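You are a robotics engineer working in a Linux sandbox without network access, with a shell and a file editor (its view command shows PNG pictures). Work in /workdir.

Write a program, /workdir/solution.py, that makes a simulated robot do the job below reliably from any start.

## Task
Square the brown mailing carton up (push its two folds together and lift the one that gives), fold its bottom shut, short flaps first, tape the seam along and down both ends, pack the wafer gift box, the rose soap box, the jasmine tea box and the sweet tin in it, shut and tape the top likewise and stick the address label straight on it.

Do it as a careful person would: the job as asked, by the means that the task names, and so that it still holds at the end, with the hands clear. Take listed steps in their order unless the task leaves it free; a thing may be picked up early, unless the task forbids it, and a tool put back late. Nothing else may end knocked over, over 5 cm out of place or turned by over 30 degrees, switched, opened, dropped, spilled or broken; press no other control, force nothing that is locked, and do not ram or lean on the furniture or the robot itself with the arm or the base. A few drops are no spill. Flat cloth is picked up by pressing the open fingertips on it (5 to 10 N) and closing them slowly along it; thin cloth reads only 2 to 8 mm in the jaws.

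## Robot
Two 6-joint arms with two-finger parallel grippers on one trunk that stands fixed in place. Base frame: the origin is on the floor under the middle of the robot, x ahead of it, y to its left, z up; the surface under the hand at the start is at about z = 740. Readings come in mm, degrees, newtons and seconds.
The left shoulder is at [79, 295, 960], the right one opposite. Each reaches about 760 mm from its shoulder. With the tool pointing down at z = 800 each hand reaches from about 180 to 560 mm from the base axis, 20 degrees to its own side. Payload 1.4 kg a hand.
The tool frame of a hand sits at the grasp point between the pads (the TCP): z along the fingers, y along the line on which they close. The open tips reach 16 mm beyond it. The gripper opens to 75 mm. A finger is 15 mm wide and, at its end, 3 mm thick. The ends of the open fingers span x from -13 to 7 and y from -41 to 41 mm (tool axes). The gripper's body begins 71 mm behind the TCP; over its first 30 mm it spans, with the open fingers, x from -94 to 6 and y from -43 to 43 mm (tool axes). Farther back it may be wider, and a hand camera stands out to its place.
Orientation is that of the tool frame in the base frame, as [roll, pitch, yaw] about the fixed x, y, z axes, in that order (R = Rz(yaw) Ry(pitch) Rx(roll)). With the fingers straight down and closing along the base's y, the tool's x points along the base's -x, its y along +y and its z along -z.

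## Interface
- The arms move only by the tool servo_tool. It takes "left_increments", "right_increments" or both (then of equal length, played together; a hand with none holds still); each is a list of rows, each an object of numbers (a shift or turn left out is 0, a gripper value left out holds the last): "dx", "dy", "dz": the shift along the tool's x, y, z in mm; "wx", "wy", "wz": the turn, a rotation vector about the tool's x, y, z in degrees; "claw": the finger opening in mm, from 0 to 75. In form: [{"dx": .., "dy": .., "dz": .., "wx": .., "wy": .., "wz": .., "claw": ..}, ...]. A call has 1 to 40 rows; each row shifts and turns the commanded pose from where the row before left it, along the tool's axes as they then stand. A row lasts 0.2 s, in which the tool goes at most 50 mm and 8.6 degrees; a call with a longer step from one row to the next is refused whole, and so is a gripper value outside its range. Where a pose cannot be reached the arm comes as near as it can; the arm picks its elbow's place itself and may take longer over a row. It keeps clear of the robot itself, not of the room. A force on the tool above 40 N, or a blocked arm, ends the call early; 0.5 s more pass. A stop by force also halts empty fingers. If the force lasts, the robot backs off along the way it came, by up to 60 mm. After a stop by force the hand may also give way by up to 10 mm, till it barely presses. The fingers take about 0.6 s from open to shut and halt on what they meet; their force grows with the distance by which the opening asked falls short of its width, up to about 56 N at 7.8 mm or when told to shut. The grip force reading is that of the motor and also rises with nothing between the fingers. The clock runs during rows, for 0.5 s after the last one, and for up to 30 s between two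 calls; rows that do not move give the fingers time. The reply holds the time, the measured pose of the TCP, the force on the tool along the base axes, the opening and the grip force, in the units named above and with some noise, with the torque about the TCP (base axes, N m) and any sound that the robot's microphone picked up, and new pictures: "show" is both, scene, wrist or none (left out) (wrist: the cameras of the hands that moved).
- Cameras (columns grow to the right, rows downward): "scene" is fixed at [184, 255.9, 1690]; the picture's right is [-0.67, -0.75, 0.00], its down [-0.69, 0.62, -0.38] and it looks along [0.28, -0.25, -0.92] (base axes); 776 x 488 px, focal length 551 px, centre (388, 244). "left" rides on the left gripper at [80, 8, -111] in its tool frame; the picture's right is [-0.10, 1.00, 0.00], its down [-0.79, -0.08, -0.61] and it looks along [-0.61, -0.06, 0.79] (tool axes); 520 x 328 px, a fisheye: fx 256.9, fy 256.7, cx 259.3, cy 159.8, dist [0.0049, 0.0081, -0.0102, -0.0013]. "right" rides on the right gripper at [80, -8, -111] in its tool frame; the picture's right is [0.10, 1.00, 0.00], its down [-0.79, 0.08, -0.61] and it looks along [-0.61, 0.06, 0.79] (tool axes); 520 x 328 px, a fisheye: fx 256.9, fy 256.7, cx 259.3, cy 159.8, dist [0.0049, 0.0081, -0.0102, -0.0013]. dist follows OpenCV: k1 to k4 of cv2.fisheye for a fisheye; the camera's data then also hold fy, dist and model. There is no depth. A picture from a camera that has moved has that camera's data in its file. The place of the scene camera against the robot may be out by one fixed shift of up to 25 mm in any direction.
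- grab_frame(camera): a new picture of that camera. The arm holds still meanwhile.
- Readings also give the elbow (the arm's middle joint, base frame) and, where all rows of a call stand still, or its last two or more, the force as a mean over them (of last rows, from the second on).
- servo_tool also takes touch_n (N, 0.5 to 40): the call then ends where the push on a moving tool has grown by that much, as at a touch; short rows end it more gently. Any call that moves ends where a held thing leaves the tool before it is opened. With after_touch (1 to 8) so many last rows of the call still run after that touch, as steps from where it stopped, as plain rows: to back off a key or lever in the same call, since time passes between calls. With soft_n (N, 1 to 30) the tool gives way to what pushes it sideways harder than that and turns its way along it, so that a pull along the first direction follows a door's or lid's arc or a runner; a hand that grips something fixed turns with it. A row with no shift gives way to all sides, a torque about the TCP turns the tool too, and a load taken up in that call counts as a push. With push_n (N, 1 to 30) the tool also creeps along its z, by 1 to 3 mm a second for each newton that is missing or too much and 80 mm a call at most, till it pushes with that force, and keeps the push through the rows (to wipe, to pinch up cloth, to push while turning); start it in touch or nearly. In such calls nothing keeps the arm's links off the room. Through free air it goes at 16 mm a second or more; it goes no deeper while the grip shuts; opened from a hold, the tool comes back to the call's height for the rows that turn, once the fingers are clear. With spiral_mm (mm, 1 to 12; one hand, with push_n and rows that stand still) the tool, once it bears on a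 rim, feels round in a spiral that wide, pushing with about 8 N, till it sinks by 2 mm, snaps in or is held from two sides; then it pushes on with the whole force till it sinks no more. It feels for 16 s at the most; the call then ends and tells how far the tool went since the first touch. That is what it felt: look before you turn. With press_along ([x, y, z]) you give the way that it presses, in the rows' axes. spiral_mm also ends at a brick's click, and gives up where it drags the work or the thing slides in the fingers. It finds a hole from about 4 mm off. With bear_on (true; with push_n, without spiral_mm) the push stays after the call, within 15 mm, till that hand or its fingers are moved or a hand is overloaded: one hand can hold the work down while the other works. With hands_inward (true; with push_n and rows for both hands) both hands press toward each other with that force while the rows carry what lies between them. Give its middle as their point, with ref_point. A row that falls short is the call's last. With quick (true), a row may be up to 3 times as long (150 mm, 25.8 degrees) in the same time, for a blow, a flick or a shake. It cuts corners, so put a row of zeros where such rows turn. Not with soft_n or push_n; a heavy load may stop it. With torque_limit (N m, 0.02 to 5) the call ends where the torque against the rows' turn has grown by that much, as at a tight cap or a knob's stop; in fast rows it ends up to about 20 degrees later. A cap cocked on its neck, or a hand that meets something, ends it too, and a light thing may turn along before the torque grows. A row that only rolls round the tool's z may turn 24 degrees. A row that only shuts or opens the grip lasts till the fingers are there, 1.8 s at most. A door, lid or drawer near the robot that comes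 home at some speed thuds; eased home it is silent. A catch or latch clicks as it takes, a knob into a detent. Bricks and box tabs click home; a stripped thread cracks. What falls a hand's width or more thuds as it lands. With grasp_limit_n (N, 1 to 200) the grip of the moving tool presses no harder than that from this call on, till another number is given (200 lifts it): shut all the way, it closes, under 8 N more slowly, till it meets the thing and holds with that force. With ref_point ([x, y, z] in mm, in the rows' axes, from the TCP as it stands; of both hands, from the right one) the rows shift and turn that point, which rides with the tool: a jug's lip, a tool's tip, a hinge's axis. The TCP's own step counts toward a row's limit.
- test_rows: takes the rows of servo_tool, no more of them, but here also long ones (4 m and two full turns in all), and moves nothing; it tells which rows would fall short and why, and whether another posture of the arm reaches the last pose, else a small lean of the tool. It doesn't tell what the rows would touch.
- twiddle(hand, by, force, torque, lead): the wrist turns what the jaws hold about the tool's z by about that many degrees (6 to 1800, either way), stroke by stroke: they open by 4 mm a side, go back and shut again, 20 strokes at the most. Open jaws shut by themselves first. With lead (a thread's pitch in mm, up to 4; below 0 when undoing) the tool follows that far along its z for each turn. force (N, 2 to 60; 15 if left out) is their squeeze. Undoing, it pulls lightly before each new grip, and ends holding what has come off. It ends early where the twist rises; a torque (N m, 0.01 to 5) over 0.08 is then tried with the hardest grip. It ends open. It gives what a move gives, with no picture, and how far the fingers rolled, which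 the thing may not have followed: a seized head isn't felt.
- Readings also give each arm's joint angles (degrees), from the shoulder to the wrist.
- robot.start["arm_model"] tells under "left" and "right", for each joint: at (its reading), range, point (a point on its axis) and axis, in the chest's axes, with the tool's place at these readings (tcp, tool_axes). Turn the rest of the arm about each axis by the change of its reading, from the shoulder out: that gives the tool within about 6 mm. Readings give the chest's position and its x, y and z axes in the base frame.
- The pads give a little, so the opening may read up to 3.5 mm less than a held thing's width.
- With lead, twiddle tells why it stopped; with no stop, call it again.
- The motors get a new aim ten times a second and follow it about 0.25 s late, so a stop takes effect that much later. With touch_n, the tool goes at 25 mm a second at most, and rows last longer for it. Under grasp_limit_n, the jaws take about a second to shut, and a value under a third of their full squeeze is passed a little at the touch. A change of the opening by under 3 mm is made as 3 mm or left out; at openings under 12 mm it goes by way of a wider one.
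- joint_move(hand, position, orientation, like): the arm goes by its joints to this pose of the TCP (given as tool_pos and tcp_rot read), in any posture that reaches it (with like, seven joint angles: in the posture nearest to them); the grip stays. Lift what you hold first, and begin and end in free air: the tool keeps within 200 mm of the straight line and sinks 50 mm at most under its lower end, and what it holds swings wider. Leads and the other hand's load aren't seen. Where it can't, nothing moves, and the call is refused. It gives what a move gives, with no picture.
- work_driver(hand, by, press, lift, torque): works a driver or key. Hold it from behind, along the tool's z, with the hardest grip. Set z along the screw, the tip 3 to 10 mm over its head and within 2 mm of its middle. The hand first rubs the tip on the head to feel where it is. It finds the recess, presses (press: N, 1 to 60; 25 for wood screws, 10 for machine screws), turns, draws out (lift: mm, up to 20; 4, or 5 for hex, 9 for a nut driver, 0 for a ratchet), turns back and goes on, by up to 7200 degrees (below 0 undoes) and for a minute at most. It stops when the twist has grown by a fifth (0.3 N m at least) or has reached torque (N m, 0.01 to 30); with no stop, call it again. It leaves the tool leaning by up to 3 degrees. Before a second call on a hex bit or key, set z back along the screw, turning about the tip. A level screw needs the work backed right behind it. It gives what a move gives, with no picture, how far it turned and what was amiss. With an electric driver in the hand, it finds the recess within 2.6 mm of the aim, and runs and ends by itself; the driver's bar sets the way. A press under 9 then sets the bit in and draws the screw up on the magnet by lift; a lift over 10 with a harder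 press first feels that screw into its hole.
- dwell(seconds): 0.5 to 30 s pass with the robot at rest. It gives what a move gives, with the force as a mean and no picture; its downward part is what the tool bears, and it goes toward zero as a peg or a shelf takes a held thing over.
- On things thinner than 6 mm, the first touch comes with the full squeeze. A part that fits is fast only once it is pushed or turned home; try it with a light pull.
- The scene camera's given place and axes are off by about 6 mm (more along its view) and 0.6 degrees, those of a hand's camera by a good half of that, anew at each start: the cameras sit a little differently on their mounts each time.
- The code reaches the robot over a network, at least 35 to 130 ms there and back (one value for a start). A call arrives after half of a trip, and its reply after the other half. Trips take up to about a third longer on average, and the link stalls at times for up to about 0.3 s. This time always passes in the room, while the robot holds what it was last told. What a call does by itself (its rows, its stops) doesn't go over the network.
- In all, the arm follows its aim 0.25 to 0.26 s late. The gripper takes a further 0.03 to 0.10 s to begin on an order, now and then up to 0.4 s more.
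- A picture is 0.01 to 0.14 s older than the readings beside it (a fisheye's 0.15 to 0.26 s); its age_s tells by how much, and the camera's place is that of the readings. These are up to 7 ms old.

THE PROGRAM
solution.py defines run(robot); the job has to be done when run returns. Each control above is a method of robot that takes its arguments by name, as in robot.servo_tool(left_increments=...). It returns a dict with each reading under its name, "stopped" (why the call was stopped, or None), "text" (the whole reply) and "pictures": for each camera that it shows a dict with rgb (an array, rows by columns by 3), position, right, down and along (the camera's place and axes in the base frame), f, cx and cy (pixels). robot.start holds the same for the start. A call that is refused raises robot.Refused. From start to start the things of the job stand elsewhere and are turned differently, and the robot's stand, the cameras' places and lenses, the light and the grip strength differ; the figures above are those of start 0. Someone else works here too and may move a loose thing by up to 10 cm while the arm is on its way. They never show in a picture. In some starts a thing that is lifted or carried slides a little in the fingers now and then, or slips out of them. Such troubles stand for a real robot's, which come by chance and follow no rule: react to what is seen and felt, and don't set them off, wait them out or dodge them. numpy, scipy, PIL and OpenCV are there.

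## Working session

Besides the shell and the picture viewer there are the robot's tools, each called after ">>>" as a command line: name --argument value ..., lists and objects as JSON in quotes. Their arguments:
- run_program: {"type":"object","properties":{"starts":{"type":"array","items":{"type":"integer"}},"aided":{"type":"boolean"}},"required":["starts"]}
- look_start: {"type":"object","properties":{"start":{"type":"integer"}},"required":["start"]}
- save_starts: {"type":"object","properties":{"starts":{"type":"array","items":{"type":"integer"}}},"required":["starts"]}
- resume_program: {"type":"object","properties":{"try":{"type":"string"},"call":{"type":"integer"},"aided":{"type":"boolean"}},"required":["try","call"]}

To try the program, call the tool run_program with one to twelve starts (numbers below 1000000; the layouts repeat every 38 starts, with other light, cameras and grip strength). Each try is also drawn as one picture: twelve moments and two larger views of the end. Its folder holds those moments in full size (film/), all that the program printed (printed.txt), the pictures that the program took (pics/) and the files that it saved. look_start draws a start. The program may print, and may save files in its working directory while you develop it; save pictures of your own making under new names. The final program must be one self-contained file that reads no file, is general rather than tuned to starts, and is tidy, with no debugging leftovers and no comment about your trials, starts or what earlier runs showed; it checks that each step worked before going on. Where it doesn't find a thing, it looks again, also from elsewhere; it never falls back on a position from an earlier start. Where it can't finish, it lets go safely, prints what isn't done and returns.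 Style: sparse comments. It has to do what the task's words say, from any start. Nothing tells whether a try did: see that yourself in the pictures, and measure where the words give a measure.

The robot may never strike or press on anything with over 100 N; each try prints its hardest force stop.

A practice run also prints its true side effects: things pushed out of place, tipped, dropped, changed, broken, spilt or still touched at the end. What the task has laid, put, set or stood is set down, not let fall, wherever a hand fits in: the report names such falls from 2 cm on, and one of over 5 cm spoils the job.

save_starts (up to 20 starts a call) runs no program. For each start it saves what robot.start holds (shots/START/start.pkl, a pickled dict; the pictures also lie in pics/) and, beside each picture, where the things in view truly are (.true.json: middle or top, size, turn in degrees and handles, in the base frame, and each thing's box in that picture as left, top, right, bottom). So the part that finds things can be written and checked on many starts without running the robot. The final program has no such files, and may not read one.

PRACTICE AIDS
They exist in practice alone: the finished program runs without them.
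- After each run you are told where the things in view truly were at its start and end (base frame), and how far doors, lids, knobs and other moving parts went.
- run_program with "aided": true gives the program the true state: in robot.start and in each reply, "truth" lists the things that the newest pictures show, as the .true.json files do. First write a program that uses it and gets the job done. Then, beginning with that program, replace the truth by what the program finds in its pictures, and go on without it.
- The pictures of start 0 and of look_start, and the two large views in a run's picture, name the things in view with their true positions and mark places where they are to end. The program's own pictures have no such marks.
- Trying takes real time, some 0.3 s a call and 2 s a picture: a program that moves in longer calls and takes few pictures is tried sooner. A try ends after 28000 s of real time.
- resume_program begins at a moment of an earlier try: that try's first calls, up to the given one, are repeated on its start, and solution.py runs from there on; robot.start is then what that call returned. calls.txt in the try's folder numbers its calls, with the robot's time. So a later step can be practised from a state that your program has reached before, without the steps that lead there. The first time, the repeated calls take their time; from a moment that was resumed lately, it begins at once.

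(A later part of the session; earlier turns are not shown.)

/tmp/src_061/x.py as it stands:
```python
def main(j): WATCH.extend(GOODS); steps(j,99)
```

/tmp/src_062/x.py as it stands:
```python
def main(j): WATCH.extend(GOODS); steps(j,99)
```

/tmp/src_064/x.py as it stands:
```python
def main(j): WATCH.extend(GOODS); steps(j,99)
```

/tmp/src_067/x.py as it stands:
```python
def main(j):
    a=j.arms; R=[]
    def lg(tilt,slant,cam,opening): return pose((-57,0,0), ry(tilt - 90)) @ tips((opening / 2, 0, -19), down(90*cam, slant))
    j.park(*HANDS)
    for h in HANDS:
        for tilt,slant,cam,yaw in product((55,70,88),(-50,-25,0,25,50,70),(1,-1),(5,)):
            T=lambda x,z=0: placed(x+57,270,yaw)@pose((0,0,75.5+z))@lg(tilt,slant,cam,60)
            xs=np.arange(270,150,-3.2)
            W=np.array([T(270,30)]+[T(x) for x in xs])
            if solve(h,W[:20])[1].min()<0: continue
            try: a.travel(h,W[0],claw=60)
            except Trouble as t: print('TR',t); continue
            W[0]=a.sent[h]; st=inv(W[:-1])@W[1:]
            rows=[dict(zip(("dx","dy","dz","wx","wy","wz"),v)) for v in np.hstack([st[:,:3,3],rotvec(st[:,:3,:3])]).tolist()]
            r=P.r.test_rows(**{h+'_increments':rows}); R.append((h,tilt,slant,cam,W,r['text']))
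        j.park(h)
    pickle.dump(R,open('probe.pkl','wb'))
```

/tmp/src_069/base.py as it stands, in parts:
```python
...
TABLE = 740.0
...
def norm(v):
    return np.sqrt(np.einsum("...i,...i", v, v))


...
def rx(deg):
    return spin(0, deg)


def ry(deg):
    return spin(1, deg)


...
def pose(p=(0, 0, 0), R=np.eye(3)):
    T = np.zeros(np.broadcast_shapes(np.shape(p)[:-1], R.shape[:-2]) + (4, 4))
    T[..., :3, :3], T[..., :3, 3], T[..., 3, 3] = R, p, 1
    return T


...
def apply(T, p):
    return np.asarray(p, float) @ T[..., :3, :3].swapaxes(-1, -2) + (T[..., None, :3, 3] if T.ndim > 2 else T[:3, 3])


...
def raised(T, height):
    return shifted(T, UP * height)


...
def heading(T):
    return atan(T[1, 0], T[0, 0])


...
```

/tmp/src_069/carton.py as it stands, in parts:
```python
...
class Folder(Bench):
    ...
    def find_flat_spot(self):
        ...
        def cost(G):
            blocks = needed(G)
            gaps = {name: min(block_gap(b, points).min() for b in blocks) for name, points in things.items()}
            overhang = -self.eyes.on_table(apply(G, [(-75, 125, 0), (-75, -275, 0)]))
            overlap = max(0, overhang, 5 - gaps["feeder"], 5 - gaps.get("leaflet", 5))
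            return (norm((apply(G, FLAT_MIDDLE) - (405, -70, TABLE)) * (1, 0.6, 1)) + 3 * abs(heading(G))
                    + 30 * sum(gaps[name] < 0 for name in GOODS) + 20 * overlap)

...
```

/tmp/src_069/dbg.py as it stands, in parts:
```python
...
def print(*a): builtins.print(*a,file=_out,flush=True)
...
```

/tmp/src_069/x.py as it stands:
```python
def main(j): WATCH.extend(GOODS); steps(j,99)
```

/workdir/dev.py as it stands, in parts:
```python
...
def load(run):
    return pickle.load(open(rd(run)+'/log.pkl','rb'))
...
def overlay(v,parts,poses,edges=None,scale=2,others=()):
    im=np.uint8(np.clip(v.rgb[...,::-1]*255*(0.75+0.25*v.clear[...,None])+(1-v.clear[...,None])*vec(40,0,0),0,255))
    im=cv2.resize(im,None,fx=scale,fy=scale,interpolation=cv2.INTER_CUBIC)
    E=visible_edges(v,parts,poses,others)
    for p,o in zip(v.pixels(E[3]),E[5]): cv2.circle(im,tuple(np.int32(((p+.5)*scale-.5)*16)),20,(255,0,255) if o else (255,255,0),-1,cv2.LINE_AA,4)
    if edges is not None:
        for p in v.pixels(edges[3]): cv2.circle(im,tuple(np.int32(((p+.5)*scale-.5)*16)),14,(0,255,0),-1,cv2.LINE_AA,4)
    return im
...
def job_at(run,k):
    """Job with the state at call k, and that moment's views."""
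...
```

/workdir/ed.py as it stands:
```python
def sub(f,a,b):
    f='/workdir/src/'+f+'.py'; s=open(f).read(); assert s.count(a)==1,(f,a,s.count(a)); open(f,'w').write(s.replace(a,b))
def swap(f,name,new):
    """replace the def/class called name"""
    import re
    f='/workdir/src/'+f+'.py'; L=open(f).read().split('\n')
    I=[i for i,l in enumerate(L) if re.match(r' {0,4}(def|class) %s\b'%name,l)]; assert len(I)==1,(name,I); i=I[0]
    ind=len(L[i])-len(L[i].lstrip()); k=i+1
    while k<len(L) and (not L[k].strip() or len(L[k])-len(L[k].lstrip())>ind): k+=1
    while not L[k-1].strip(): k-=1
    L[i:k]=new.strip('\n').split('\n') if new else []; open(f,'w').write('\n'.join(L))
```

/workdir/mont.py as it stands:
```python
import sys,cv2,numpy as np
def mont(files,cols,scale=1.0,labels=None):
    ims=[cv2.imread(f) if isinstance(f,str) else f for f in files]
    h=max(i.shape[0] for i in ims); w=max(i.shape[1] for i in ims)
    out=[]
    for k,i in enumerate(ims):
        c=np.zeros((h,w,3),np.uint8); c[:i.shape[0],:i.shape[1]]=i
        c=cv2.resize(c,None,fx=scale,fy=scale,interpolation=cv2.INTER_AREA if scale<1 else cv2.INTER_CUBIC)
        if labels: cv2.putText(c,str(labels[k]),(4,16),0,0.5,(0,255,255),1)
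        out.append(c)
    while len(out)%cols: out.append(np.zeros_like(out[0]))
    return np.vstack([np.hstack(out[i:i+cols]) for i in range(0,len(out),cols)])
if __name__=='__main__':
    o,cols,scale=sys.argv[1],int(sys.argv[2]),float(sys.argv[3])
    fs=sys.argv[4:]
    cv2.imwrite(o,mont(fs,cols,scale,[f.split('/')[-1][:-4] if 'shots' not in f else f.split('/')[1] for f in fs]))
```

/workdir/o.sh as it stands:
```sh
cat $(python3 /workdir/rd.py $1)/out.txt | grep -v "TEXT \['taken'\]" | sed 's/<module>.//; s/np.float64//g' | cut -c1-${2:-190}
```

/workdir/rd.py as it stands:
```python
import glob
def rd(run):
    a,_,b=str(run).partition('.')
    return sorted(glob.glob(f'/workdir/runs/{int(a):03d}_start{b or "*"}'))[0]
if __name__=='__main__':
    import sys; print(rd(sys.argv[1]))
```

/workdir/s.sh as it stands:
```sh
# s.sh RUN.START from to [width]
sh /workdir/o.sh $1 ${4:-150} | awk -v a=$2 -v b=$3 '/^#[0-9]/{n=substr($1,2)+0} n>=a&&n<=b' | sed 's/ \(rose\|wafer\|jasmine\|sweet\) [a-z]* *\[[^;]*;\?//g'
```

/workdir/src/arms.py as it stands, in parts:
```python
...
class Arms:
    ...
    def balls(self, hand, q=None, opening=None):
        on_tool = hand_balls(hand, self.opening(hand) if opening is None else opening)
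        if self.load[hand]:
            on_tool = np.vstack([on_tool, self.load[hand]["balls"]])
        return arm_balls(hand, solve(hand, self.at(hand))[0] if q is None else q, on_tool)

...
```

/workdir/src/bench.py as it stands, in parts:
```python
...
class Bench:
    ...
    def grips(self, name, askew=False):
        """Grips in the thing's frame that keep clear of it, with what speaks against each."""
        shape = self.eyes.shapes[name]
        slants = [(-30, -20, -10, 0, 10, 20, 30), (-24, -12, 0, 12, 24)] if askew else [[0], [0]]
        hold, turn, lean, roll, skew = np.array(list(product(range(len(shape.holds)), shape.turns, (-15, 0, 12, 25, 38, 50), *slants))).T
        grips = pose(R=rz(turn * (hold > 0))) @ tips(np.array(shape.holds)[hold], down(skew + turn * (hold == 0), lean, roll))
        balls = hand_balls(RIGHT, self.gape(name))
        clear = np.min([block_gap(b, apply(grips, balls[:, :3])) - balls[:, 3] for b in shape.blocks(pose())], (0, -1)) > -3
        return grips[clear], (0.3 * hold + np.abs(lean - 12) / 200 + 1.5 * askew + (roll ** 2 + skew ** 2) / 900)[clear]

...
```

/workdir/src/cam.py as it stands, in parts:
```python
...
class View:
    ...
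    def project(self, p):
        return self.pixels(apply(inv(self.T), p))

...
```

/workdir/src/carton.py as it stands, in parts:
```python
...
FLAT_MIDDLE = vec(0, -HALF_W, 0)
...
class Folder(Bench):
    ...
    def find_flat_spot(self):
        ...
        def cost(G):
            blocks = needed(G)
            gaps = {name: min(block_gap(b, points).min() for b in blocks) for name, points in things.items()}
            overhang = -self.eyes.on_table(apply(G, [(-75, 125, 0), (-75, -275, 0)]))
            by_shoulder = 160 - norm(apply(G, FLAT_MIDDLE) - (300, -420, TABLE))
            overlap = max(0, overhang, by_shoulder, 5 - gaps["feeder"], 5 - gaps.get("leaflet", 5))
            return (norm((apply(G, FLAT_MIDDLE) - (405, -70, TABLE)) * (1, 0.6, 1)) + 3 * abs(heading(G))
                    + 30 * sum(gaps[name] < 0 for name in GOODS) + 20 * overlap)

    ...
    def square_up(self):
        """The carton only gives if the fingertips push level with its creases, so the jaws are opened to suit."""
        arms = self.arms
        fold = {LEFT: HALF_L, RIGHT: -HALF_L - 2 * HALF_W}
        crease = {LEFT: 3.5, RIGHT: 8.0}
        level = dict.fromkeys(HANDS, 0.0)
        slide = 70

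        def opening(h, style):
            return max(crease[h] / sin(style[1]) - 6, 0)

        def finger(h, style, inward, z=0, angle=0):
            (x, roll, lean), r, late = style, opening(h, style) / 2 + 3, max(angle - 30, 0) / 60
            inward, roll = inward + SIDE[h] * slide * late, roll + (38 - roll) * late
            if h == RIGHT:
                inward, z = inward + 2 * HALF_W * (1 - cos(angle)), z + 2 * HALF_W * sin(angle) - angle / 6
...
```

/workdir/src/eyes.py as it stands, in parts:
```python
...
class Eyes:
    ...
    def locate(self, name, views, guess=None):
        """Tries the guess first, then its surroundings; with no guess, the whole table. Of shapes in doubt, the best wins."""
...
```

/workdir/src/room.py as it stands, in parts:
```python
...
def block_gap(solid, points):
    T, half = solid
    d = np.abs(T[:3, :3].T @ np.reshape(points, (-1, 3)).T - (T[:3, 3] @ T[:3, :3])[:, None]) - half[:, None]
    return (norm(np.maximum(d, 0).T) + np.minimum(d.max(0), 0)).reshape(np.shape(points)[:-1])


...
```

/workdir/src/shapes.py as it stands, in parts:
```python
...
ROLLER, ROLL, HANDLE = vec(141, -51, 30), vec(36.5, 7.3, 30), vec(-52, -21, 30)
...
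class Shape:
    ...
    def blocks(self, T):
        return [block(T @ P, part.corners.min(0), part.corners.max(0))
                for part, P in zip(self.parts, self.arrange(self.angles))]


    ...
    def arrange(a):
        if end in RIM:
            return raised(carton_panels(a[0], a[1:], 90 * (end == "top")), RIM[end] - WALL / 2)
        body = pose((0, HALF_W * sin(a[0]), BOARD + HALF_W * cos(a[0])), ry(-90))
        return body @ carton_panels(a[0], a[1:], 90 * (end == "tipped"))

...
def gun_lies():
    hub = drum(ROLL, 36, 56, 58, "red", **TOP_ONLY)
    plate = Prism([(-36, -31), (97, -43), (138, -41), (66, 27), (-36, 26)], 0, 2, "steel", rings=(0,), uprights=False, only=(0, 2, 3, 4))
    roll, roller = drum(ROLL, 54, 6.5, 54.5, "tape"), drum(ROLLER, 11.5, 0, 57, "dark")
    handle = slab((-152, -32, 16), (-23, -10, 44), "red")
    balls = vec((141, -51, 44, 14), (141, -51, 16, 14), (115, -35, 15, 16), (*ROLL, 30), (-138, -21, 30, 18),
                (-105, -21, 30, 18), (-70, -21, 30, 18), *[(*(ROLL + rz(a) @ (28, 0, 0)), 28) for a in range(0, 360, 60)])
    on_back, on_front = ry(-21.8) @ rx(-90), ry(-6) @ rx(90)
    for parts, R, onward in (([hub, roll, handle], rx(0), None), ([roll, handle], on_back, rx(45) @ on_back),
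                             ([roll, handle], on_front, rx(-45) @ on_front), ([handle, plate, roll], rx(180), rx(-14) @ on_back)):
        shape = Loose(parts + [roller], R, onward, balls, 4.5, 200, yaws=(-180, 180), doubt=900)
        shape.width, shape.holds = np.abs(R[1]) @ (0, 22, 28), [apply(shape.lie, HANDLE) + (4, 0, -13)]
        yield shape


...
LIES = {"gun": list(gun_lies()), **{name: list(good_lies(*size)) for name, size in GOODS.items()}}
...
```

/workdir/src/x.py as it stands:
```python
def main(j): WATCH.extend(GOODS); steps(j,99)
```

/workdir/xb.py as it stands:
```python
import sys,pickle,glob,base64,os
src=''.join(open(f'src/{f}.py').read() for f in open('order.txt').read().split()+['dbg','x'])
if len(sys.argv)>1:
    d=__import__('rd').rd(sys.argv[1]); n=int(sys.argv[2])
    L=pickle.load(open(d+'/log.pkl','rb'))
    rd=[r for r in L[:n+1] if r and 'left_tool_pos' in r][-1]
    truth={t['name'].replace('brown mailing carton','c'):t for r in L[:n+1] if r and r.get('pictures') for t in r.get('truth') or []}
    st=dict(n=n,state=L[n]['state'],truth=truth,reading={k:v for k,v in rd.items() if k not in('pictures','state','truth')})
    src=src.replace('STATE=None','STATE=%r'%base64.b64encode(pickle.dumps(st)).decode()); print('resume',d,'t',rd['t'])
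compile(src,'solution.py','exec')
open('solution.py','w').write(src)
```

View /workdir/shots/20/pics/000_scene.png

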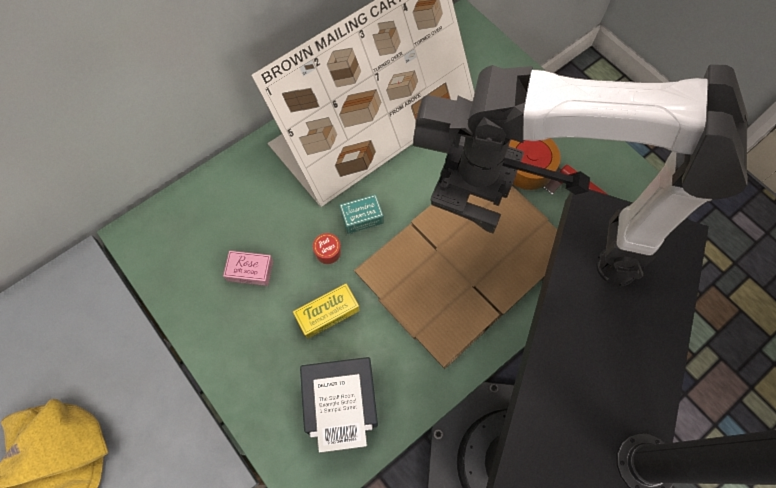

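```bash
cd /workdir && grep -E "shift|TROUBLE|^   gun \[" runs/072_start33/out.txt | cut -c1-150 | head -60; cat > /tmp/e.py <<'E'
from dev import *
L=load('72.33'); last=None
for k in range(243,len(L)):
    for t in L[k].get('truth') or []:
        if 'gun' in t['name'] and L[k].get('pictures'):
            s=(*np.int_(t['centre']).tolist(),t['yaw'],t.get('tilt'))
            if last is None or np.abs(np.array(s)-last).max()>12: print(k,s,end='; '); last=np.array(s)
E
python3 - < /tmp/e.py | cut -c1-2500
```

```text
   gun [(152, 0.63, 33, 3), (59, 0.29, 24, 3), (61, 0.27, 23, 3)] [ 713 -405] 94 []
   gun [(156, 0.62, 33, 0), (155, 0.62, 33, 0), (90, 0.39, 23, 0)] [ 713 -405] 94 []
   shift gun right drag cost 10.1 [ 713 -405] 94 -> [ 590 -385] 94 z [-0.2 -0.5 -0.9]
   gun [(103, 0.6, 33, 0), (102, 0.59, 33, 0), (100, 0.58, 33, 0)] [ 711 -406] 94 []
   gun [(44, 0.26, 12, 0), (23, 0.13, 11, 0), (18, 0.1, 20, 0)] [ 615 -386] 65 []
   gun [(150, 0.6, 31, 0), (149, 0.6, 31, 0), (137, 0.55, 28, 0)] [ 619 -384] 62 []
   shift gun right  cost 1.3 [ 619 -384] 62 -> [ 555 -385] 62 z [ 0.8  0.  -0.6]
   gun [(92, 0.44, 38, 0), (89, 0.43, 38, 0), (65, 0.31, 34, 0)] [ 618 -384] 63 []
   gun [(93, 0.44, 22, 0), (93, 0.44, 22, 0), (35, 0.17, 25, 0)] [ 547 -387] 63 []
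   shift gun right  cost 0.1 [ 547 -387] 63 -> [ 544 -370] -21 z [ 0.2  0.  -1. ]
   gun [(73, 0.45, 34, 0), (69, 0.42, 34, 0), (67, 0.41, 34, 0)] [ 545 -385] 64 []
   gun [(73, 0.45, 26, 0), (28, 0.17, 28, 0), (18, 0.11, 23, 0)] [ 546 -379] 63 []
   shift gun right  cost 0.2 [ 546 -379] 63 -> [ 544 -370] -21 z [ 0.  0. -1.]
   gun [(45, 0.31, 31, 0), (43, 0.3, 33, 0), (42, 0.3, 34, 0)] [ 546 -366] 65 []
   gun [(155, 0.59, 36, 0), (153, 0.59, 36, 0), (51, 0.22, 30, 0)] [ 543 -380] 61 []
   gun [(60, 0.4, 22, 0), (58, 0.39, 22, 0), (19, 0.1, 26, 0)] [ 543 -378] 65 []
   gun [(138, 0.55, 39, 0), (137, 0.54, 39, 0), (136, 0.54, 39, 0)] [ 540 -380] 62 []
   shift gun right  cost 1.0 [ 540 -380] 62 -> [ 520 -385] 62 z [-0.2  0.  -1. ]
   gun [(58, 0.51, 23, 0), (58, 0.51, 23, 0), (27, 0.23, 32, 0)] [ 539 -382] 62 []
   gun [(74, 0.52, 22, 0), (73, 0.51, 22, 0), (29, 0.18, 24, 0)] [ 514 -376] 64 []
   shift gun right  cost 0.1 [ 514 -376] 64 -> [ 521 -378] -35 z [ 0.2  0.  -1. ]
   gun [(68, 0.43, 31, 0), (63, 0.39, 35, 0), (31, 0.33, 22, 0)] [ 515 -373] 65 []
   gun [(85, 0.46, 26, 0), (83, 0.45, 26, 0), (83, 0.45, 26, 0)] [ 517 -367] 64 []
   shift gun right  cost 0.2 [ 517 -367] 64 -> [ 509 -370] -20 z [ 0.  0. -1.]
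   gun [(74, 0.49, 38, 0), (72, 0.48, 35, 0), (61, 0.4, 32, 0)] [ 516 -366] 63 []
   gun [(74, 0.47, 31, 0), (73, 0.46, 31, 0), (52, 0.26, 26, 0)] [ 513 -362] 59 []
   shift gun right  cost 1.0 [ 513 -362] 59 -> [ 520 -350] 59 z [-0.2  0.  -1. ]
   gun [(67, 0.52, 23, 0), (65, 0.5, 23, 0), (27, 0.22, 32, 0)] [ 514 -363] 57 []
   gun [(48, 0.28, 12, 0), (36, 0.26, 26, 0), (30, 0.15, 27, 0)] [ 518 -368] 59 []
   gun [(163, 0.62, 45, 0), (159, 0.61, 45, 0), (159, 0.61, 45, 0)] [ 520 -368] 62 []
   shift gun right  cost 1.1 [ 520 -368] 62 -> [ 520 -385] 77 z [ 0.  0. -1.]
   gun [(76, 0.58, 29, 0), (75, 0.57, 29, 0), (74, 0.56, 29, 0)] [ 522 -370] 64 []
=== TROUBLE in seal: the gun cannot be brought to its place [bring] at call 386
   gun [(142, 0.53, 44, 0), (142, 0.53, 44, 0), (81, 0.3, 62, 0)] [ 505 -383] 75 []
   gun [(141, 0.52, 44, 0), (141, 0.52, 44, 0), (141, 0.52, 44, 0)] [ 505 -383] 75 []
   shift gun right  cost 0.2 [ 505 -383] 75 -> [ 511 -371] -23 z [ 0.  0. -1.]
   gun [(51, 0.44, 32, 0), (50, 0.43, 32, 0), (50, 0.38, 25, 0)] [ 507 -386] 77 []
   gun [(81, 0.45, 39, 0), (77, 0.43, 40, 0), (53, 0.3, 48, 0)] [ 493 -377] 73 []
   shift gun right  cost 1.0 [ 493 -377] 73 -> [ 485 -385] 73 z [-0.2  0.  -1. ]
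   gun [(67, 0.46, 20, 0), (66, 0.45, 20, 0), (30, 0.23, 33, 0)] [ 495 -379] 72 []
   gun [(58, 0.31, 12, 0), (30, 0.12, 25, 0), (19, 0.09, 27, 0)] [ 502 -387] 78 []
   gun [(144, 0.56, 47, 0), (144, 0.56, 47, 0), (66, 0.25, 55, 0)] [ 506 -385] 79 []
   shift gun right  cost 0.2 [ 506 -385] 79 -> [ 520 -377] -34 z [ 0.2  0.  -1. ]
   gun [(69, 0.48, 33, 0), (68, 0.47, 34, 0), (52, 0.34, 23, 0)] [ 508 -383] 82 []
   gun [(85, 0.41, 35, 0), (82, 0.39, 37, 0), (80, 0.38, 36, 0)] [ 496 -378] 74 []
   gun [(154, 0.58, 48, 0), (153, 0.57, 48, 0), (152, 0.57, 48, 0)] [ 496 -381] 70 []
   shift gun right  cost 1.1 [ 496 -381] 70 -> [ 485 -385] 70 z [ 0.  0. -1.]
   gun [(79, 0.58, 30, 0), (77, 0.56, 30, 0), (30, 0.23, 18, 0)] [ 498 -382] 73 []
   gun [(97, 0.55, 36, 0), (96, 0.54, 36, 0), (39, 0.22, 38, 0)] [ 474 -385] 71 []
   shift gun right  cost 0.1 [ 474 -385] 71 -> [ 480 -373] -27 z [ 0.2  0.  -1. ]
   gun [(64, 0.4, 31, 0), (60, 0.37, 33, 0), (44, 0.28, 33, 0)] [ 472 -381] 72 []
   gun [(170, 0.59, 51, 0), (163, 0.58, 52, 0), (161, 0.57, 52, 0)] [ 469 -383] 69 []
   gun [(80, 0.44, 40, 0), (76, 0.42, 41, 0), (56, 0.32, 32, 0)] [ 471 -378] 72 []
   shift gun right  cost 0.2 [ 471 -378] 72 -> [ 479 -373] -27 z [ 0.  0. -1.]
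   gun [(52, 0.37, 40, 0), (50, 0.36, 36, 0), (49, 0.35, 39, 0)] [ 466 -376] 73 []
   gun [(175, 0.62, 54, 0), (175, 0.62, 54, 0), (174, 0.61, 54, 0)] [ 467 -380] 68 []
   gun [(104, 0.52, 44, 0), (96, 0.51, 45, 0), (94, 0.5, 45, 0)] [ 465 -375] 68 []
   shift gun right  cost 1.1 [ 465 -375] 68 -> [ 450 -385] 53 z [-0.2  0.  -1. ]
   gun [(70, 0.48, 20, 0), (69, 0.48, 20, 0), (68, 0.47, 20, 0)] [ 466 -376] 67 []
   gun [(99, 0.52, 32, 0), (94, 0.49, 32, 0), (64, 0.27, 21, 0)] [ 445 -376] 55 []
247 (708, -407, 767, 94.0, 176); 259 (621, -386, 767, 63.0, 176); 280 (546, -385, 767, 62.0, 175); 329 (514, -375, 767, 64.0, 176); 392 (506, -384, 767, 77.0, 175); 453 (474, -385, 767, 71.0, 176); 504 (445, -377, 767, 55.0, 176); 551 (407, -376, 767, 56.0, 176); 587 (447, -388, 767, 66.0, 176); 599 (463, -398, 767, 77.0, 175); 615 (478, -411, 767, 64.0, 176); 657 (499, -417, 767, 75.0, 176); 681 (486, -407, 767, 67.0, 176); 702 (474, -416, 767, 54.0, 176); 715 (439, -414, 767, 55.0, 176); 749 (424, -401, 767, 43.0, 176); 798 (446, -382, 767, 32.0, 176); 810 (461, -373, 767, 35.0, 176); 867 (441, -364, 767, 41.0, 175); 885 (449, -346, 767, 24.0, 176); 897 (463, -342, 767, 26.0, 176); 934 (481, -346, 769, 29.0, 180); 946 (496, -339, 767, 33.0, 176); 
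```

```bash
cd /workdir && sh s.sh 072.33 281 300 170 | grep -v "^    T" | cut -c1-170
```

```text
#284 pick/travel r t 542.8 [ 505 -431  840] e [ 0 -5  1] F [-0.6  0.8  0. ] op 74.8
   gun [(73, 0.45, 34, 0), (69, 0.42, 34, 0), (67, 0.41, 34, 0)] [ 545 -385] 64 []
#287 bring/pick r t 544.6 [ 503 -430  812] e [-1 -6  1] F [ 1.3 -0.6 -0.1] op 55.8
#288 pick/settle r t 546.0 [ 510 -436  786] e [  7 -12  17] F [-0.1 -1.5  3.8] op 55.8
#289 pick/settle r t 547.1 [ 512 -438  782] e [ 16 -22  21] F [ 1.9 -3.1  6.4] op 55.9
#290 pick/settle r t 548.2 [ 511 -437  780] e [ 24 -29  27] F [ 0.6 -4.9  8.7] op 56.0
#291 pick/grip r t 549.3 [ 506 -434  775] e [ 18 -26  22] F [-0.7 -3.   6.6] op 75.0
#292 bring/pick r t 551.0 [ 500 -430  833] e [-3 -6 -6] F [-5.2  1.8 -0.9] op 75.0
   gun [(73, 0.45, 26, 0), (28, 0.17, 28, 0), (18, 0.11, 23, 0)] [ 546 -379] 63 []
   shift gun right  cost 0.2 [ 546 -379] 63 -> [ 544 -370] -21 z [ 0.  0. -1.]
#296 pick/travel r t 554.1 [ 505 -419  838] e [ 0 -4 -2] F [-1.4  1.   0.2] op 75.0
   gun [(45, 0.31, 31, 0), (43, 0.3, 33, 0), (42, 0.3, 34, 0)] [ 546 -366] 65 []
#299 park/travel r t 557.5 [ 306 -424  979] e [ 6 -4 -1] F [ 0.1 -0.3  0.9] op 75.0
   gun [(155, 0.59, 36, 0), (153, 0.59, 36, 0), (51, 0.22, 30, 0)] [ 543 -380] 61 []
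```

```bash
cd /workdir && cat > /tmp/e.py <<'E'
from dev import *
ims=[]
for k in (286,302):
    j,V=job_at('72.33',k)
    sh=LIES['gun'][3]; T=j.eyes.places['gun']
    for c in ('right','scene'):
        v=V[c]; im=overlay(v,sh.parts,T@sh.arrange(()),scale=3)
        p=v.project(apply(T,sh.corners))*3; lo=np.int_(np.maximum(p.min(0)-30,0)); hi=np.int_(p.max(0)+30)
        im=im[lo[1]:hi[1],lo[0]:hi[0]]; ims.append(cv2.resize(im,None,fx=330/im.shape[0],fy=330/im.shape[0]))
cv2.imwrite('v/a.png',np.hstack([ims[0],ims[2],ims[3]]))
E
python3 - < /tmp/e.py
```

```text
(no output)
```

View /workdir/v/a.png

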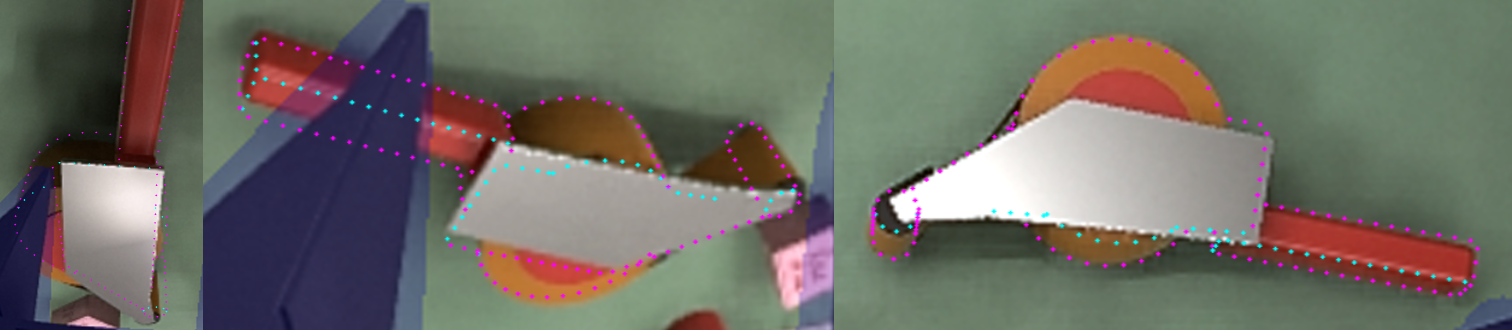

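```bash
cd /workdir && cat > /tmp/e.py <<'E'
from ed import *
sub('shapes','[(-36, -31), (97, -43), (138, -41), (66, 27), (-36, 26)]','[(-41, -32), (97, -42), (138, -41), (66, 27), (-41, 21)]')
sub('shapes','''    on_back, on_front = ry(-21.8) @ rx(-90), ry(-6) @ rx(90)
''','''    on_back, on_front, on_hub = ry(-21.8) @ rx(-90), ry(-6) @ rx(90), ry(-4.5) @ rx(180)
''')
sub('shapes','([handle, plate, roll], rx(180), rx(-14)','([handle, plate, roll], on_hub, rx(-14)')
sub('shapes','[apply(shape.lie, HANDLE) + (4, 0, -13)]','[apply(shape.lie, HANDLE) + (-10 if plate in parts else 4, 0, -13)]')
sub('bench','''        clear = np.min([block_gap(b, apply(grips, balls[:, :3])) - balls[:, 3] for b in shape.blocks(pose())], (0, -1)) > -3
''','''        clear = np.min([block_gap(b, apply(raised(grips, z), balls[:, :3])) - balls[:, 3]
                        for b in shape.blocks(pose()) for z in (0, 10)], (0, -1)) > -3
''')
E
python3 - < /tmp/e.py; cat > /tmp/e.py <<'E'
from dev import *
for k in (247,286,298,302,330):
    j,V=job_at('72.33',k)
    f=j.eyes.locate('gun',list(V.values()),j.eyes.places['gun'])
for i in range(4):
    j.eyes.shapes['gun']=LIES['gun'][i]
    print([(int(heading(g)),int(np.degrees(np.arcsin(g[0,2])))) for g in j.grips('gun')[0]],LIES['gun'][i].holds)
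E
python3 - < /tmp/e.py; python3 xb.py 72.33 278; sh s.sh 072.33 275 281 120 | grep "^#"
```

```text
   gun [(112, 0.67, 32, 0), (112, 0.67, 32, 0), (66, 0.43, 23, 0)] [ 712 -408] 94 []
   gun [(73, 0.45, 35, 0), (71, 0.45, 35, 0), (70, 0.44, 34, 0)] [ 544 -385] 64 []
   gun [(66, 0.47, 39, 0), (65, 0.46, 39, 0), (65, 0.44, 36, 0)] [ 542 -375] 64 []
   gun [(196, 0.75, 31, 0)] [ 542 -381] 63 []
   gun [(93, 0.67, 19, 0), (93, 0.66, 19, 0), (50, 0.31, 36, 0)] [ 513 -378] 64 []
[(180, 0), (180, 12), (180, 25), (180, 38), (180, 50), (0, 14), (0, 0), (0, -12), (0, -25)] [array([-48., -21.,  17.])]
[(180, 12), (180, 25), (180, 38), (180, 50), (0, 14), (0, 0), (0, -12), (0, -25), (0, -38)] [array([-52.1,  30. ,  34.4])]
[(180, 38), (180, 50), (0, 14), (0, 0)] [array([-45.5, -30. ,   8.4])]
[(180, 12), (180, 25), (180, 38), (180, 50), (0, 14), (0, 0), (0, -12)] [array([-59.5,  21. ,   8.8])]
resume /workdir/runs/072_start33 t 536.5
#275 bring/pick r t 532.2 [ 572 -435  824] e [ 0 -5  1] F [-5.   3.9 -3.7] op 21.8
#276 put/travel r t 533.2 [ 506 -434  824] e [-2 -5  1] F [ 4.3 -4.  -5.6] op 21.8
#277 put/settle r t 534.7 [ 507 -434  782] e [-1 -4  6] F [-0.6 -0.1 -4.2] op 21.8
#278 bring/put r t 536.5 [ 504 -436  769] e [-3 -6  7] F [-0.9 -1.3  1.4] op 21.8
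#279 put/grip r t 537.8 [ 505 -436  766] e [-3 -6  5] F [-1.2  0.7  1.3] op 55.8
#280 bring/put r t 539.0 [ 506 -436  829] e [-2 -6 -4] F [-1.4  1.5 -1.6] op 55.8
```

```bash
cd /workdir && echo 'def main(j): WATCH.extend(GOODS); steps(j,99,3)' > src/x.py && python3 xb.py 72.33 280
```

```text
resume /workdir/runs/072_start33 t 539.0
```

>>> resume_program --try "072_start33" --call 280 --aided true

```text
start 33: the program ran to its end; ended at 1496 s after 593 calls; force stops 0; side effects: none; picture: runs/073_start33/film.png
truly, at the start (base frame, mm): brown mailing carton middle [503.0, -38.0, 742.0], turned -100.0 degrees; wafer gift box middle [750.0, 189.0, 757.0], turned 110.0 degrees; brown mailing carton inside top [459.0, -30.0, 818.0], turned -100.0 degrees; rose soap box middle [678.0, -165.0, 755.0], turned 23.0 degrees; jasmine tea box middle [728.0, -65.0, 759.0], turned -146.0 degrees; sweet tin middle [681.0, -258.0, 757.0], turned 57.0 degrees; address label middle [476.0, 225.0, 815.0], turned -100.0 degrees; red tape gun middle [449.0, -446.0, 769.0], turned 0.0 degrees; label feeder middle [502.0, 221.0, 777.0], turned -100.0 degrees; brown mailing carton right bottom flap middle [389.0, -201.0, 744.0], turned to -0.0 degrees (shut 90.0, open 0.0); brown mailing carton right wall middle [473.0, -216.0, 744.0], turned to 2.0 degrees (shut 90.0, open 0.0); brown mailing carton back bottom flap middle [391.0, -171.0, 751.0], turned to 0.0 degrees (shut 90.0, open 0.0); brown mailing carton back wall middle [478.0, -186.0, 751.0], turned to 178.0 degrees (shut 90.0, open 0.0)
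truly, at the end (base frame, mm): brown mailing carton middle [364.0, -89.0, 792.0], turned 117.0 degrees; address label middle [408.0, -63.0, 845.0], turned -155.0 degrees; red tape gun middle [449.0, -461.0, 769.0], turned 3.0 degrees; label feeder middle [502.0, 221.0, 777.0], turned -100.0 degrees; brown mailing carton left top flap middle [462.0, -114.0, 839.0], turned to 89.9 degrees (shut 90.0, open 0.0); brown mailing carton left wall middle [480.0, -147.0, 792.0], turned to 88.9 degrees (shut 90.0, open 0.0); brown mailing carton front top flap middle [398.0, -71.0, 843.0], turned to 90.3 degrees (shut 90.0, open 0.0); brown mailing carton right wall middle [383.0, 43.0, 792.0], turned to 88.9 degrees (shut 90.0, open 0.0); brown mailing carton right top flap middle [400.0, 9.0, 839.0], turned to 89.9 degrees (shut 90.0, open 0.0); brown mailing carton back top flap middle [465.0, -34.0, 843.0], turned to 90.2 degrees (shut 90.0, open 0.0)
truly, parts that move: brown mailing carton right bottom flap turns from 90 (shut) to 0 (open) degrees: -0 at the start, -0 to 90.2 on the way, 89.7 at the end; brown mailing carton right wall turns from 90 (shut) to 0 (open) degrees: 2 at the start, 2 to 88.9 on the way, 88.9 at the end; brown mailing carton back bottom flap turns from 90 (shut) to 0 (open) degrees: 0 at the start, 0 to 90.3 on the way, 90.1 at the end; brown mailing carton back wall turns from 90 (shut) to 0 (open) degrees: 178 at the start, 91.1 to 178 on the way, 91.1 at the end; brown mailing carton left wall turns from 90 (shut) to 0 (open) degrees: 88.2 at the start, 88.2 to 88.9 on the way, 88.9 at the end; brown mailing carton left bottom flap turns from 90 (shut) to 0 (open) degrees: 90 at the start, 89.7 to 90 on the way, 89.7 at the end; brown mailing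 carton left top flap turns from 90 (shut) to 0 (open) degrees: 0 at the start, -0.4 to 134.3 on the way, 89.9 at the end; brown mailing carton back top flap turns from 90 (shut) to 0 (open) degrees: 0.3 at the start, -18.5 to 90.3 on the way, 90.2 at the end
```

```bash
cd /workdir && grep -E "shift|TROUBLE" runs/073_start33/out.txt | cut -c1-130 | head -40
```

```text
   shift gun right  cost 0.2 [ 545 -385] 62 -> [ 540 -370] -17 z [ 0.2  0.  -1. ]
   shift gun right  cost 0.0 [ 524 -425] -24 -> [ 525 -422] -9 z [ 0.2  0.  -1. ]
   shift gun right  cost 0.1 [ 528 -420] -24 -> [ 525 -422] -9 z [ 0.4  0.  -0.9]
   shift gun right  cost 0.2 [ 529 -415] -29 -> [ 528 -422] -14 z [ 0.6  0.  -0.8]
   shift gun right  cost 0.1 [ 513 -451] -50 -> [ 520 -420] -80 z [ 0.2  0.  -1. ]
   shift wafer gift box left drag cost 3.8 [753 191] -70 -> [695 245] -55 z [ 0.6  0.5 -0.6]
   shift wafer gift box left  cost 0.6 [703 236] -31 -> [ 345 -280] -61 z [ 0.8  0.  -0.6]
   shift rose soap box right  cost 0.3 [ 678 -163] 21 -> [ 590 -210] 81 z [ 0.6  0.  -0.8]
   shift jasmine tea box right  cost 2.2 [728 -64] 32 -> [ 590 -175] 77 z [ 0.8  0.  -0.6]
   shift jasmine tea box right drag cost 3.1 [ 730 -147] 44 -> [ 660 -140] 44 z [ 0.8 -0.2 -0.6]
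   shift jasmine tea box right  cost 0.2 [ 660 -141] 37 -> [ 590 -175] 82 z [ 0.6  0.  -0.8]
   shift sweet tin right drag cost 5.0 [ 772 -228] 2 -> [ 695 -245] 2 z [ 0.8 -0.1 -0.6]
   shift sweet tin right  cost 0.3 [ 701 -241] 2 -> [ 625 -280] 2 z [ 0.7 -0.4 -0.6]
   shifted 0.17997712956422163
   shift gun right  cost 0.1 [ 499 -416] -87 -> [ 450 -455] 2 z [ 0.2  0.  -1. ]
```

```bash
cd /workdir && sh s.sh 073.33 296 335 130 | grep -v "^    T" | grep -v "^      gun" | cut -c1-130 | head -48
```

```text
#296 bring/put r t 563.0 [ 465 -373  795] e [-4 -7  9] F [-1.3  0.3  1.1] op 21.8
#297 put/grip r t 564.1 [ 464 -373  795] e [-4 -7  8] F [-1.3  1.   1.3] op 55.8
#298 bring/put r t 566.7 [ 444 -409  906] e [ 0 -7  0] F [ 1.4  0.1 -0.7] op 55.8
#299 park/travel r t 569.2 [ 306 -425  979] e [ 6 -5 -1] F [ 1.4 -0.5  0.9] op 74.8
   gun [(196, 0.7, 38, 1), (79, 0.32, 47, 1), (52, 0.17, 24, 3)] [ 524 -425] -24 []
   shift gun right  cost 0.0 [ 524 -425] -24 -> [ 525 -422] -9 z [ 0.2  0.  -1. ]
#303 pick/travel r t 574.2 [ 488 -379  859] e [ 2 -5  0] F [-1.4  0.  -0.3] op 74.8
   gun [(65, 0.58, 46, 0), (62, 0.55, 47, 0), (62, 0.55, 47, 0)] [ 528 -424] -24 []
#306 bring/pick r t 575.8 [ 491 -379  833] e [ 2 -6  1] F [-0.1 -1.1  1.1] op 61.8
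#307 pick/settle r t 577.3 [ 492 -378  791] e [ 2 -5  1] F [ 0.1 -0.1  1.8] op 61.8
#308 pick/settle r t 578.3 [ 488 -376  787] e [ 1 -4 -1] F [0.1 0.  1.2] op 61.8
#309 pick/settle r t 579.4 [ 488 -377  787] e [-1 -4 -3] F [-1.1 -0.2  0.6] op 61.8
#310 pick/grip r t 580.9 [ 489 -378  787] e [ 0 -4 -3] F [-0.8  0.1  0.2] op 45.4
#311 pick/grip r t 582.0 [ 489 -378  787] e [ 0 -4 -3] F [-1.9  0.  -0.2] op 75.0
#312 bring/pick r t 583.4 [ 490 -377  854] e [ 1 -3 -6] F [ 0.2  0.4 -1.8] op 75.0
   gun [(80, 0.62, 51, 0), (75, 0.5, 48, 0), (69, 0.52, 48, 0)] [ 528 -420] -24 []
   shift gun right  cost 0.1 [ 528 -420] -24 -> [ 525 -422] -9 z [ 0.4  0.  -0.9]
#316 pick/travel r t 586.3 [ 488 -372  856] e [ 2 -4 -2] F [ 0.9 -1.2  0.4] op 75.0
   gun [(74, 0.55, 37, 0), (72, 0.54, 37, 0), (53, 0.48, 39, 0)] [ 529 -419] -26 []
#319 bring/pick r t 588.0 [ 490 -370  831] e [ 1 -4  1] F [-1.4 -0.2  0.6] op 62.0
#320 pick/settle r t 589.4 [ 489 -369  790] e [ 0 -4  2] F [-0.5  0.   0.5] op 62.0
#321 pick/grip r t 591.0 [ 489 -370  790] e [ 0 -5  2] F [ 0.  -0.8  1.5] op 45.7
#322 pick/grip r t 592.0 [ 489 -370  789] e [ 0 -4  1] F [-1.7 -0.   1.4] op 74.7
#323 bring/pick r t 593.5 [ 490 -369  854] e [ 1 -3 -4] F [ 0.1 -0.7 -0.8] op 74.7
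   gun [(82, 0.49, 34, 0), (70, 0.44, 33, 0), (67, 0.42, 35, 0)] [ 529 -415] -29 []
   shift gun right  cost 0.2 [ 529 -415] -29 -> [ 528 -422] -14 z [ 0.6  0.  -0.8]
#327 pick/travel r t 596.4 [ 490 -362  852] e [ 1 -4 -3] F [ 0.9 -1.3  0.5] op 74.7
   gun [(66, 0.44, 25, 0), (45, 0.3, 25, 0), (36, 0.32, 37, 0)] [ 528 -415] -29 []
#330 bring/pick r t 598.1 [ 488 -362  829] e [ 1 -4  2] F [0.5 0.5 1.3] op 61.7
#331 pick/settle r t 599.6 [ 488 -362  788] e [ 1 -4  3] F [1.1 0.1 0. ] op 61.7
#332 pick/grip r t 601.1 [ 489 -361  788] e [ 1 -4  2] F [0.1 0.3 1.5] op 33.8
#333 bring/pick r t 602.8 [ 491 -362  845] e [ 3 -5 -1] F [ 0.   0.  -4.8] op 33.8
#334 put/travel r t 604.8 [ 462 -420  857] e [-3 -2  8] F [-0.7 -0.1 -3.7] op 33.8
#335 put/settle r t 606.4 [ 462 -420  811] e [-2 -3  8] F [-0.3  0.3 -3.5] op 33.8
```

```bash
cd /workdir && cat > /tmp/e.py <<'E'
from ed import *
sub('shapes','(-10 if plate in parts else 4, 0, -13)','(4 if onward is None else -11, 0, -13)')
sub('carton',"""            by_shoulder = 160 - norm(apply(G, FLAT_MIDDLE) - (300, -420, TABLE))
            overlap = max(0, overhang, by_shoulder, 5""","""            overlap = max(0, overhang, 5""")
sub('carton',"""        slide = 70
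""","""        slide = np.clip(self.flat_spot[1, 3] + 230, 0, 70)
""")
E
python3 - < /tmp/e.py; cp /tmp/x_steps.py src/x.py; python3 xb.py; sh dall.sh 20 3 | cut -c1-300; sed -n 290,450p src/carton.py
```

```text
3 spot [ 380. -120.] steps 16 |   slide the carton -1.3 (40 (90 70 |  ease left -1: spare 14 at 0 [-46 63 48 50 110 0]; feeder -3 at [ 8 26 |
20 spot [ 340. -170.] steps 16 |   stand the carton up 1.9 (20 35 5 |
        def finger(h, angle, roll, opening, r=54, inward=0, downward=0, lean=50):
            x, z = HALF_W - r * sin(angle) + BOARD * cos(angle), RIM[end] + r * cos(angle) + BOARD * sin(angle)
            T = S @ pose((SIDE[h] * x, along[h], z), ry(-roll)) @ tips((-SIDE[h] * opening / 2, 0, 6), down(-90 * SIDE[h], lean))
            return pressing(h, T, S[:3, :3] @ vec(-SIDE[h] * inward, -SIDE[h] * 0.3 * inward, -downward))

        def folding(h, angle, roll, opening, r, force=9):
            return finger(h, angle, roll, opening, r, force * cos(angle), force * sin(angle))

        def twisting(lean, angle, inward=0, downward=4.5):
            T = finger(LEFT, angle, angle, BOARD, 52, inward, 0, lean)
            return pressing(LEFT, T, -downward * UP, apply(inv(T) @ S, (0, 60, RIM[end])))

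        def astride(h, opening, force):
            T = shifted(finger(h, 90, 0, opening, HALF_W - opening / 2), -15 * S[:3, 1])
            return [raised(T, 16), pressing(h, T, -force * UP)]

        def pushing(lean, far, aim, force, lag=0, opening=30):
            r, way = np.interp(aim, (30, 50, 90), (54, 50, 42)), aim - 0.6 * lag
            return {LEFT: twisting(lean, far, force * cos(way), 1.5),
                    RIGHT: finger(RIGHT, aim, 15, opening, r, force * cos(way), force * sin(way))}

        def push_flat(angle):
            """A flap that stalls is caught on a short flap or on the left finger; the far flap goes down or up to free it."""
            force, lag, stalls = 8.5 - angle / 12, 0, 0
            while angle < 68:
                aim, last = min(angle + 25, 90), angle
                arms.move(pushing(lean, 60 if stalls % 2 and angle < 42 else 46, aim, force, lag), speed=70, turn=25)
                angle = max(atan(tip(RIGHT, 17)[0] - shift() + HALF_W, tip(RIGHT, 17)[2]) + 6, 0)
                print('   near flap', int(angle), round(force), stalls, int(shift()))
                force, lag = min(force + 0.1 * (aim - angle), 13), np.clip(aim - angle, 0, 25)
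                stalls += angle < last + 8
                if stalls > 4:
                    raise Trouble("the long flaps jam")
            for far, opening in ((50, 30), (60, 14)):
                arms.move(pushing(lean, far, 90, 10, 0, opening), claw={RIGHT: opening}, speed=70, turn=25)

        def holding(roll):
            return S @ tips([(-32, 0, RIM[end] + 100), (-46, 0, RIM[end] - 14)], down(0, vec(25, 14), roll))

        def rate(option):
            lean, roll = option
            stages = [{LEFT: np.array([twisting(lean, a, 0, 0) for a in (0, 45)]), RIGHT: holding(roll)}]
            return min(arms.ease_both(poses, ("carton",), 30) for poses in stages + [pushing(lean, 55, a, 8) for a in (25, 60, 90)])

        def tip(h, y=0):
            return apply(inv(S) @ arms.at(h), (-2, y, 16)) - RIM[end] * UP

        def shift():
            return tip(LEFT)[0] + 57 * arms.at(LEFT)[2, 1] - HALF_W

        lean, roll = choose(product((66, 62, 57, 52), (0, 5)), rate, "fold the long flaps", 2)
        pinch, hold = twisting(lean, far, 0, 0), holding(roll)
        arms.travel(LEFT, pinch @ pose(-50 * UP), claw=50 - far / 4)
        arms.go(LEFT, pinch, speed=80)
        if not 0.8 < arms.grip(LEFT, 0) < 9:
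            raise Trouble("the flap is not in the fingers")
        if max(far, close) < 35:
            arms.go(LEFT, twisting(lean, 0, 0, 0), speed=60, turn=25)
            arms.travel(RIGHT, hold[0], claw=75)
            arms.go(RIGHT, hold[1], speed=120)
            arms.go(LEFT, [twisting(lean, a) for a in (5, 20, 33, 45)], speed=60, turn=25)
            arms.go(RIGHT, hold[0], speed=150)
        else:
            arms.go(LEFT, twisting(lean, 45, 0, 1), speed=60, turn=25)
        arms.travel(RIGHT, raised(finger(RIGHT, 0, 15, BOARD), 45), claw=50)
        arms.go(RIGHT, finger(RIGHT, 0, 15, BOARD), speed=100)
        arms.go(RIGHT, [finger(RIGHT, a, 15, 30) for a in (0, close)], claw=30, speed=30)
        push_flat(close)
        offset = shift() - tip(RIGHT)[0]
        pic('scene')
        arms.go(LEFT, [folding(LEFT, 62, 50, 32, 54, 7), folding(LEFT, 71, 20, 32, 53, 10)], claw=32, speed=80)
        arms.go(LEFT, [folding(LEFT, 78, 0, 42, 53, 12), folding(LEFT, 88, 0, 42, 53, 13)], claw=42, speed=60, rest=10)
        pic('scene')
        print('   shifted', tip(RIGHT)[0] + offset)
        S, level = S @ pose((np.clip(tip(RIGHT)[0] + offset, -20, 10), 0, 0)), tip(RIGHT, 9)[2]
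        arms.go(RIGHT, raised(finger(RIGHT, 90, 15, 14, 42), 14), speed=100)
        arms.go(RIGHT, astride(RIGHT, 26, 12), claw=26, speed=80, rest=5)
        proud = tip(RIGHT)[2] - level
        print('   proud', proud)
        pic('scene')
        arms.go(LEFT, [raised(finger(LEFT, 90, 0, 42), 8), *astride(LEFT, 36, 14)], claw=36, speed=80, rest=3)
        away = astride(RIGHT, 26, 0)[0]
        arms.go(RIGHT, [away, shifted(away, S[:3, :3] @ vec(0, -70, 50))], speed=100)
        pic('scene')
        self.note("carton", S, shut_carton(end))
        if abs(tip(LEFT)[2] - 7) > 13 or proud > 7:
            raise Trouble("the long flaps are not down")

    def squeeze(self, middles, leans, half, force, roll, wide=0, hover=70):
        """Both hands' paths for pressing on opposite walls while the middle between them moves."""
        paths = {}
        for h in HANDS:
            def finger(k, out=0):
                return middles[k] @ tips((0, SIDE[h] * (half + 3 + out), 0), down(0, leans[h][k], -SIDE[h] * roll))

            pressed = [pressing(h, finger(k), -SIDE[h] * force * T[:3, 1]) for k, T in enumerate(middles)]
            paths[h] = np.array([raised(finger(0, 20 + wide), hover), finger(0, 20 + wide), finger(0, 3), *pressed,
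                                 finger(-1, 20), raised(finger(-1, 30), 25)])
        return paths

    def carry(self, paths):
        for h in HANDS:
            self.arms.travel(h, paths[h][0], claw=0)
        self.arms.move({h: p[1] for h, p in paths.items()}, speed=120)
        self.arms.move({h: p[2:-2] for h, p in paths.items()}, speed=70, turn=30, rest=1)
        self.arms.move({h: p[-2:] for h, p in paths.items()}, speed=120)

    def turn(self, yaw):
        """Turns the carton at the work spot till it heads that way. A squeeze sets it square to the fingers."""
        for _ in range(8):
            S, shape = self.carton(), self.eyes.shapes["carton"]
            height = min(RIM[shape.end] - 30, 135)
            roll, hover = (22, 70) if shape.angles[1] > 70 else (35, 115)
            wanted = wrap(yaw - heading(S) - 30) + 30
            if abs(wanted) < 12 and near(S, self.spot, 35, 360):
                self.note("carton", S @ pose(R=rz(180 * (cos(yaw) < 0))))
                return True

            def stroke(option):
                _, line, first, last, half, lean = option
                lines = np.linspace(first, last, 8)
                middles = pose(np.linspace(S[:3, 3], self.spot[:3, 3], 8) + height * UP, rz(lines))
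                leans = {h: lean[h == RIGHT] - 0.45 * SIDE[h] * lines for h in HANDS}
                return self.squeeze(middles, leans, half, 7, roll, (half + 25) / cos(first - line) - half - 25, hover)

            options = set()
            for quarter, limit, lean in product(range(4), (46, 40, 34, 28, 18), ((8, 8), (15, 25), (25, 15), (30, 38))):
                line = wrap(heading(S) + 90 * quarter)
                first, last = np.clip((line, line + wanted), -limit, limit)
                miss = abs(line + wanted - last)
                if abs(first - line) < (36 if quarter % 2 else 28) and miss < max(abs(wanted) - 10, 8):
                    options.add((miss + 0.1 * abs(line) + sum(lean), line, first, last, OUT_W if quarter % 2 else OUT_L, lean))
            option = choose(sorted(options), lambda o: self.arms.ease_both(stroke(o), ("carton",), 0), "turn the carton", 3)
            self.carry(stroke(option))
            self.note("carton", pose(self.spot[:3, 3], rz(option[3] - option[1]) @ S[:3, :3]))
        raise Trouble("the carton will not turn")

    def tip_over(self):
        """Lifts the carton by the near top corners of its ends, so that it swings, and lays it on its far side."""
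        self.carton()
        if self.eyes.shapes["carton"].end != "bottom":
            return True
        self.turn(WORK_YAW)
        S = self.eyes.places["carton"]
        outcomes = carton_shape("tipped"), carton_shape("top"), shut_carton("bottom")
        pivot, edge = vec(-56, 0, 146), vec(OUT_W, 0, 0)
        tilts, lifts = vec(0, 8, 20, 35, 50, 62, 75, 90), (0, 3, 6, 10, 10, 2, 0, 0)

        def swing(option):
            leans, yaw, back = option
            goal = pose(self.spot[:3, 3], rz(yaw)) @ pose((-back, 0, 0))
            middles = [blend(S, goal, min(tilt / 50, 1)) @ pose(apply(about(edge, ry(tilt)), pivot) + lift * UP)
                       for tilt, lift in zip(tilts, lifts)]
            leans = dict.fromkeys(HANDS, np.interp(tilts, (0, 50, 90), leans))
            return self.squeeze(middles, leans, OUT_L, 9, 28), goal @ pose((OUT_W + HALF_TUBE, 0, 0))

        paths, lying = swing(choose(product(((30, -10, 0), (25, 0, 10), (20, 10, 20)), (15, 0, -15, -30), (170,)),
                                    lambda o: self.arms.ease_both(swing(o)[0], ("carton",), 0), "turn the carton over"))
        self.note("carton", S, *outcomes[::-1])
        self.carry(paths)
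        self.note("carton", lying, *outcomes)
```

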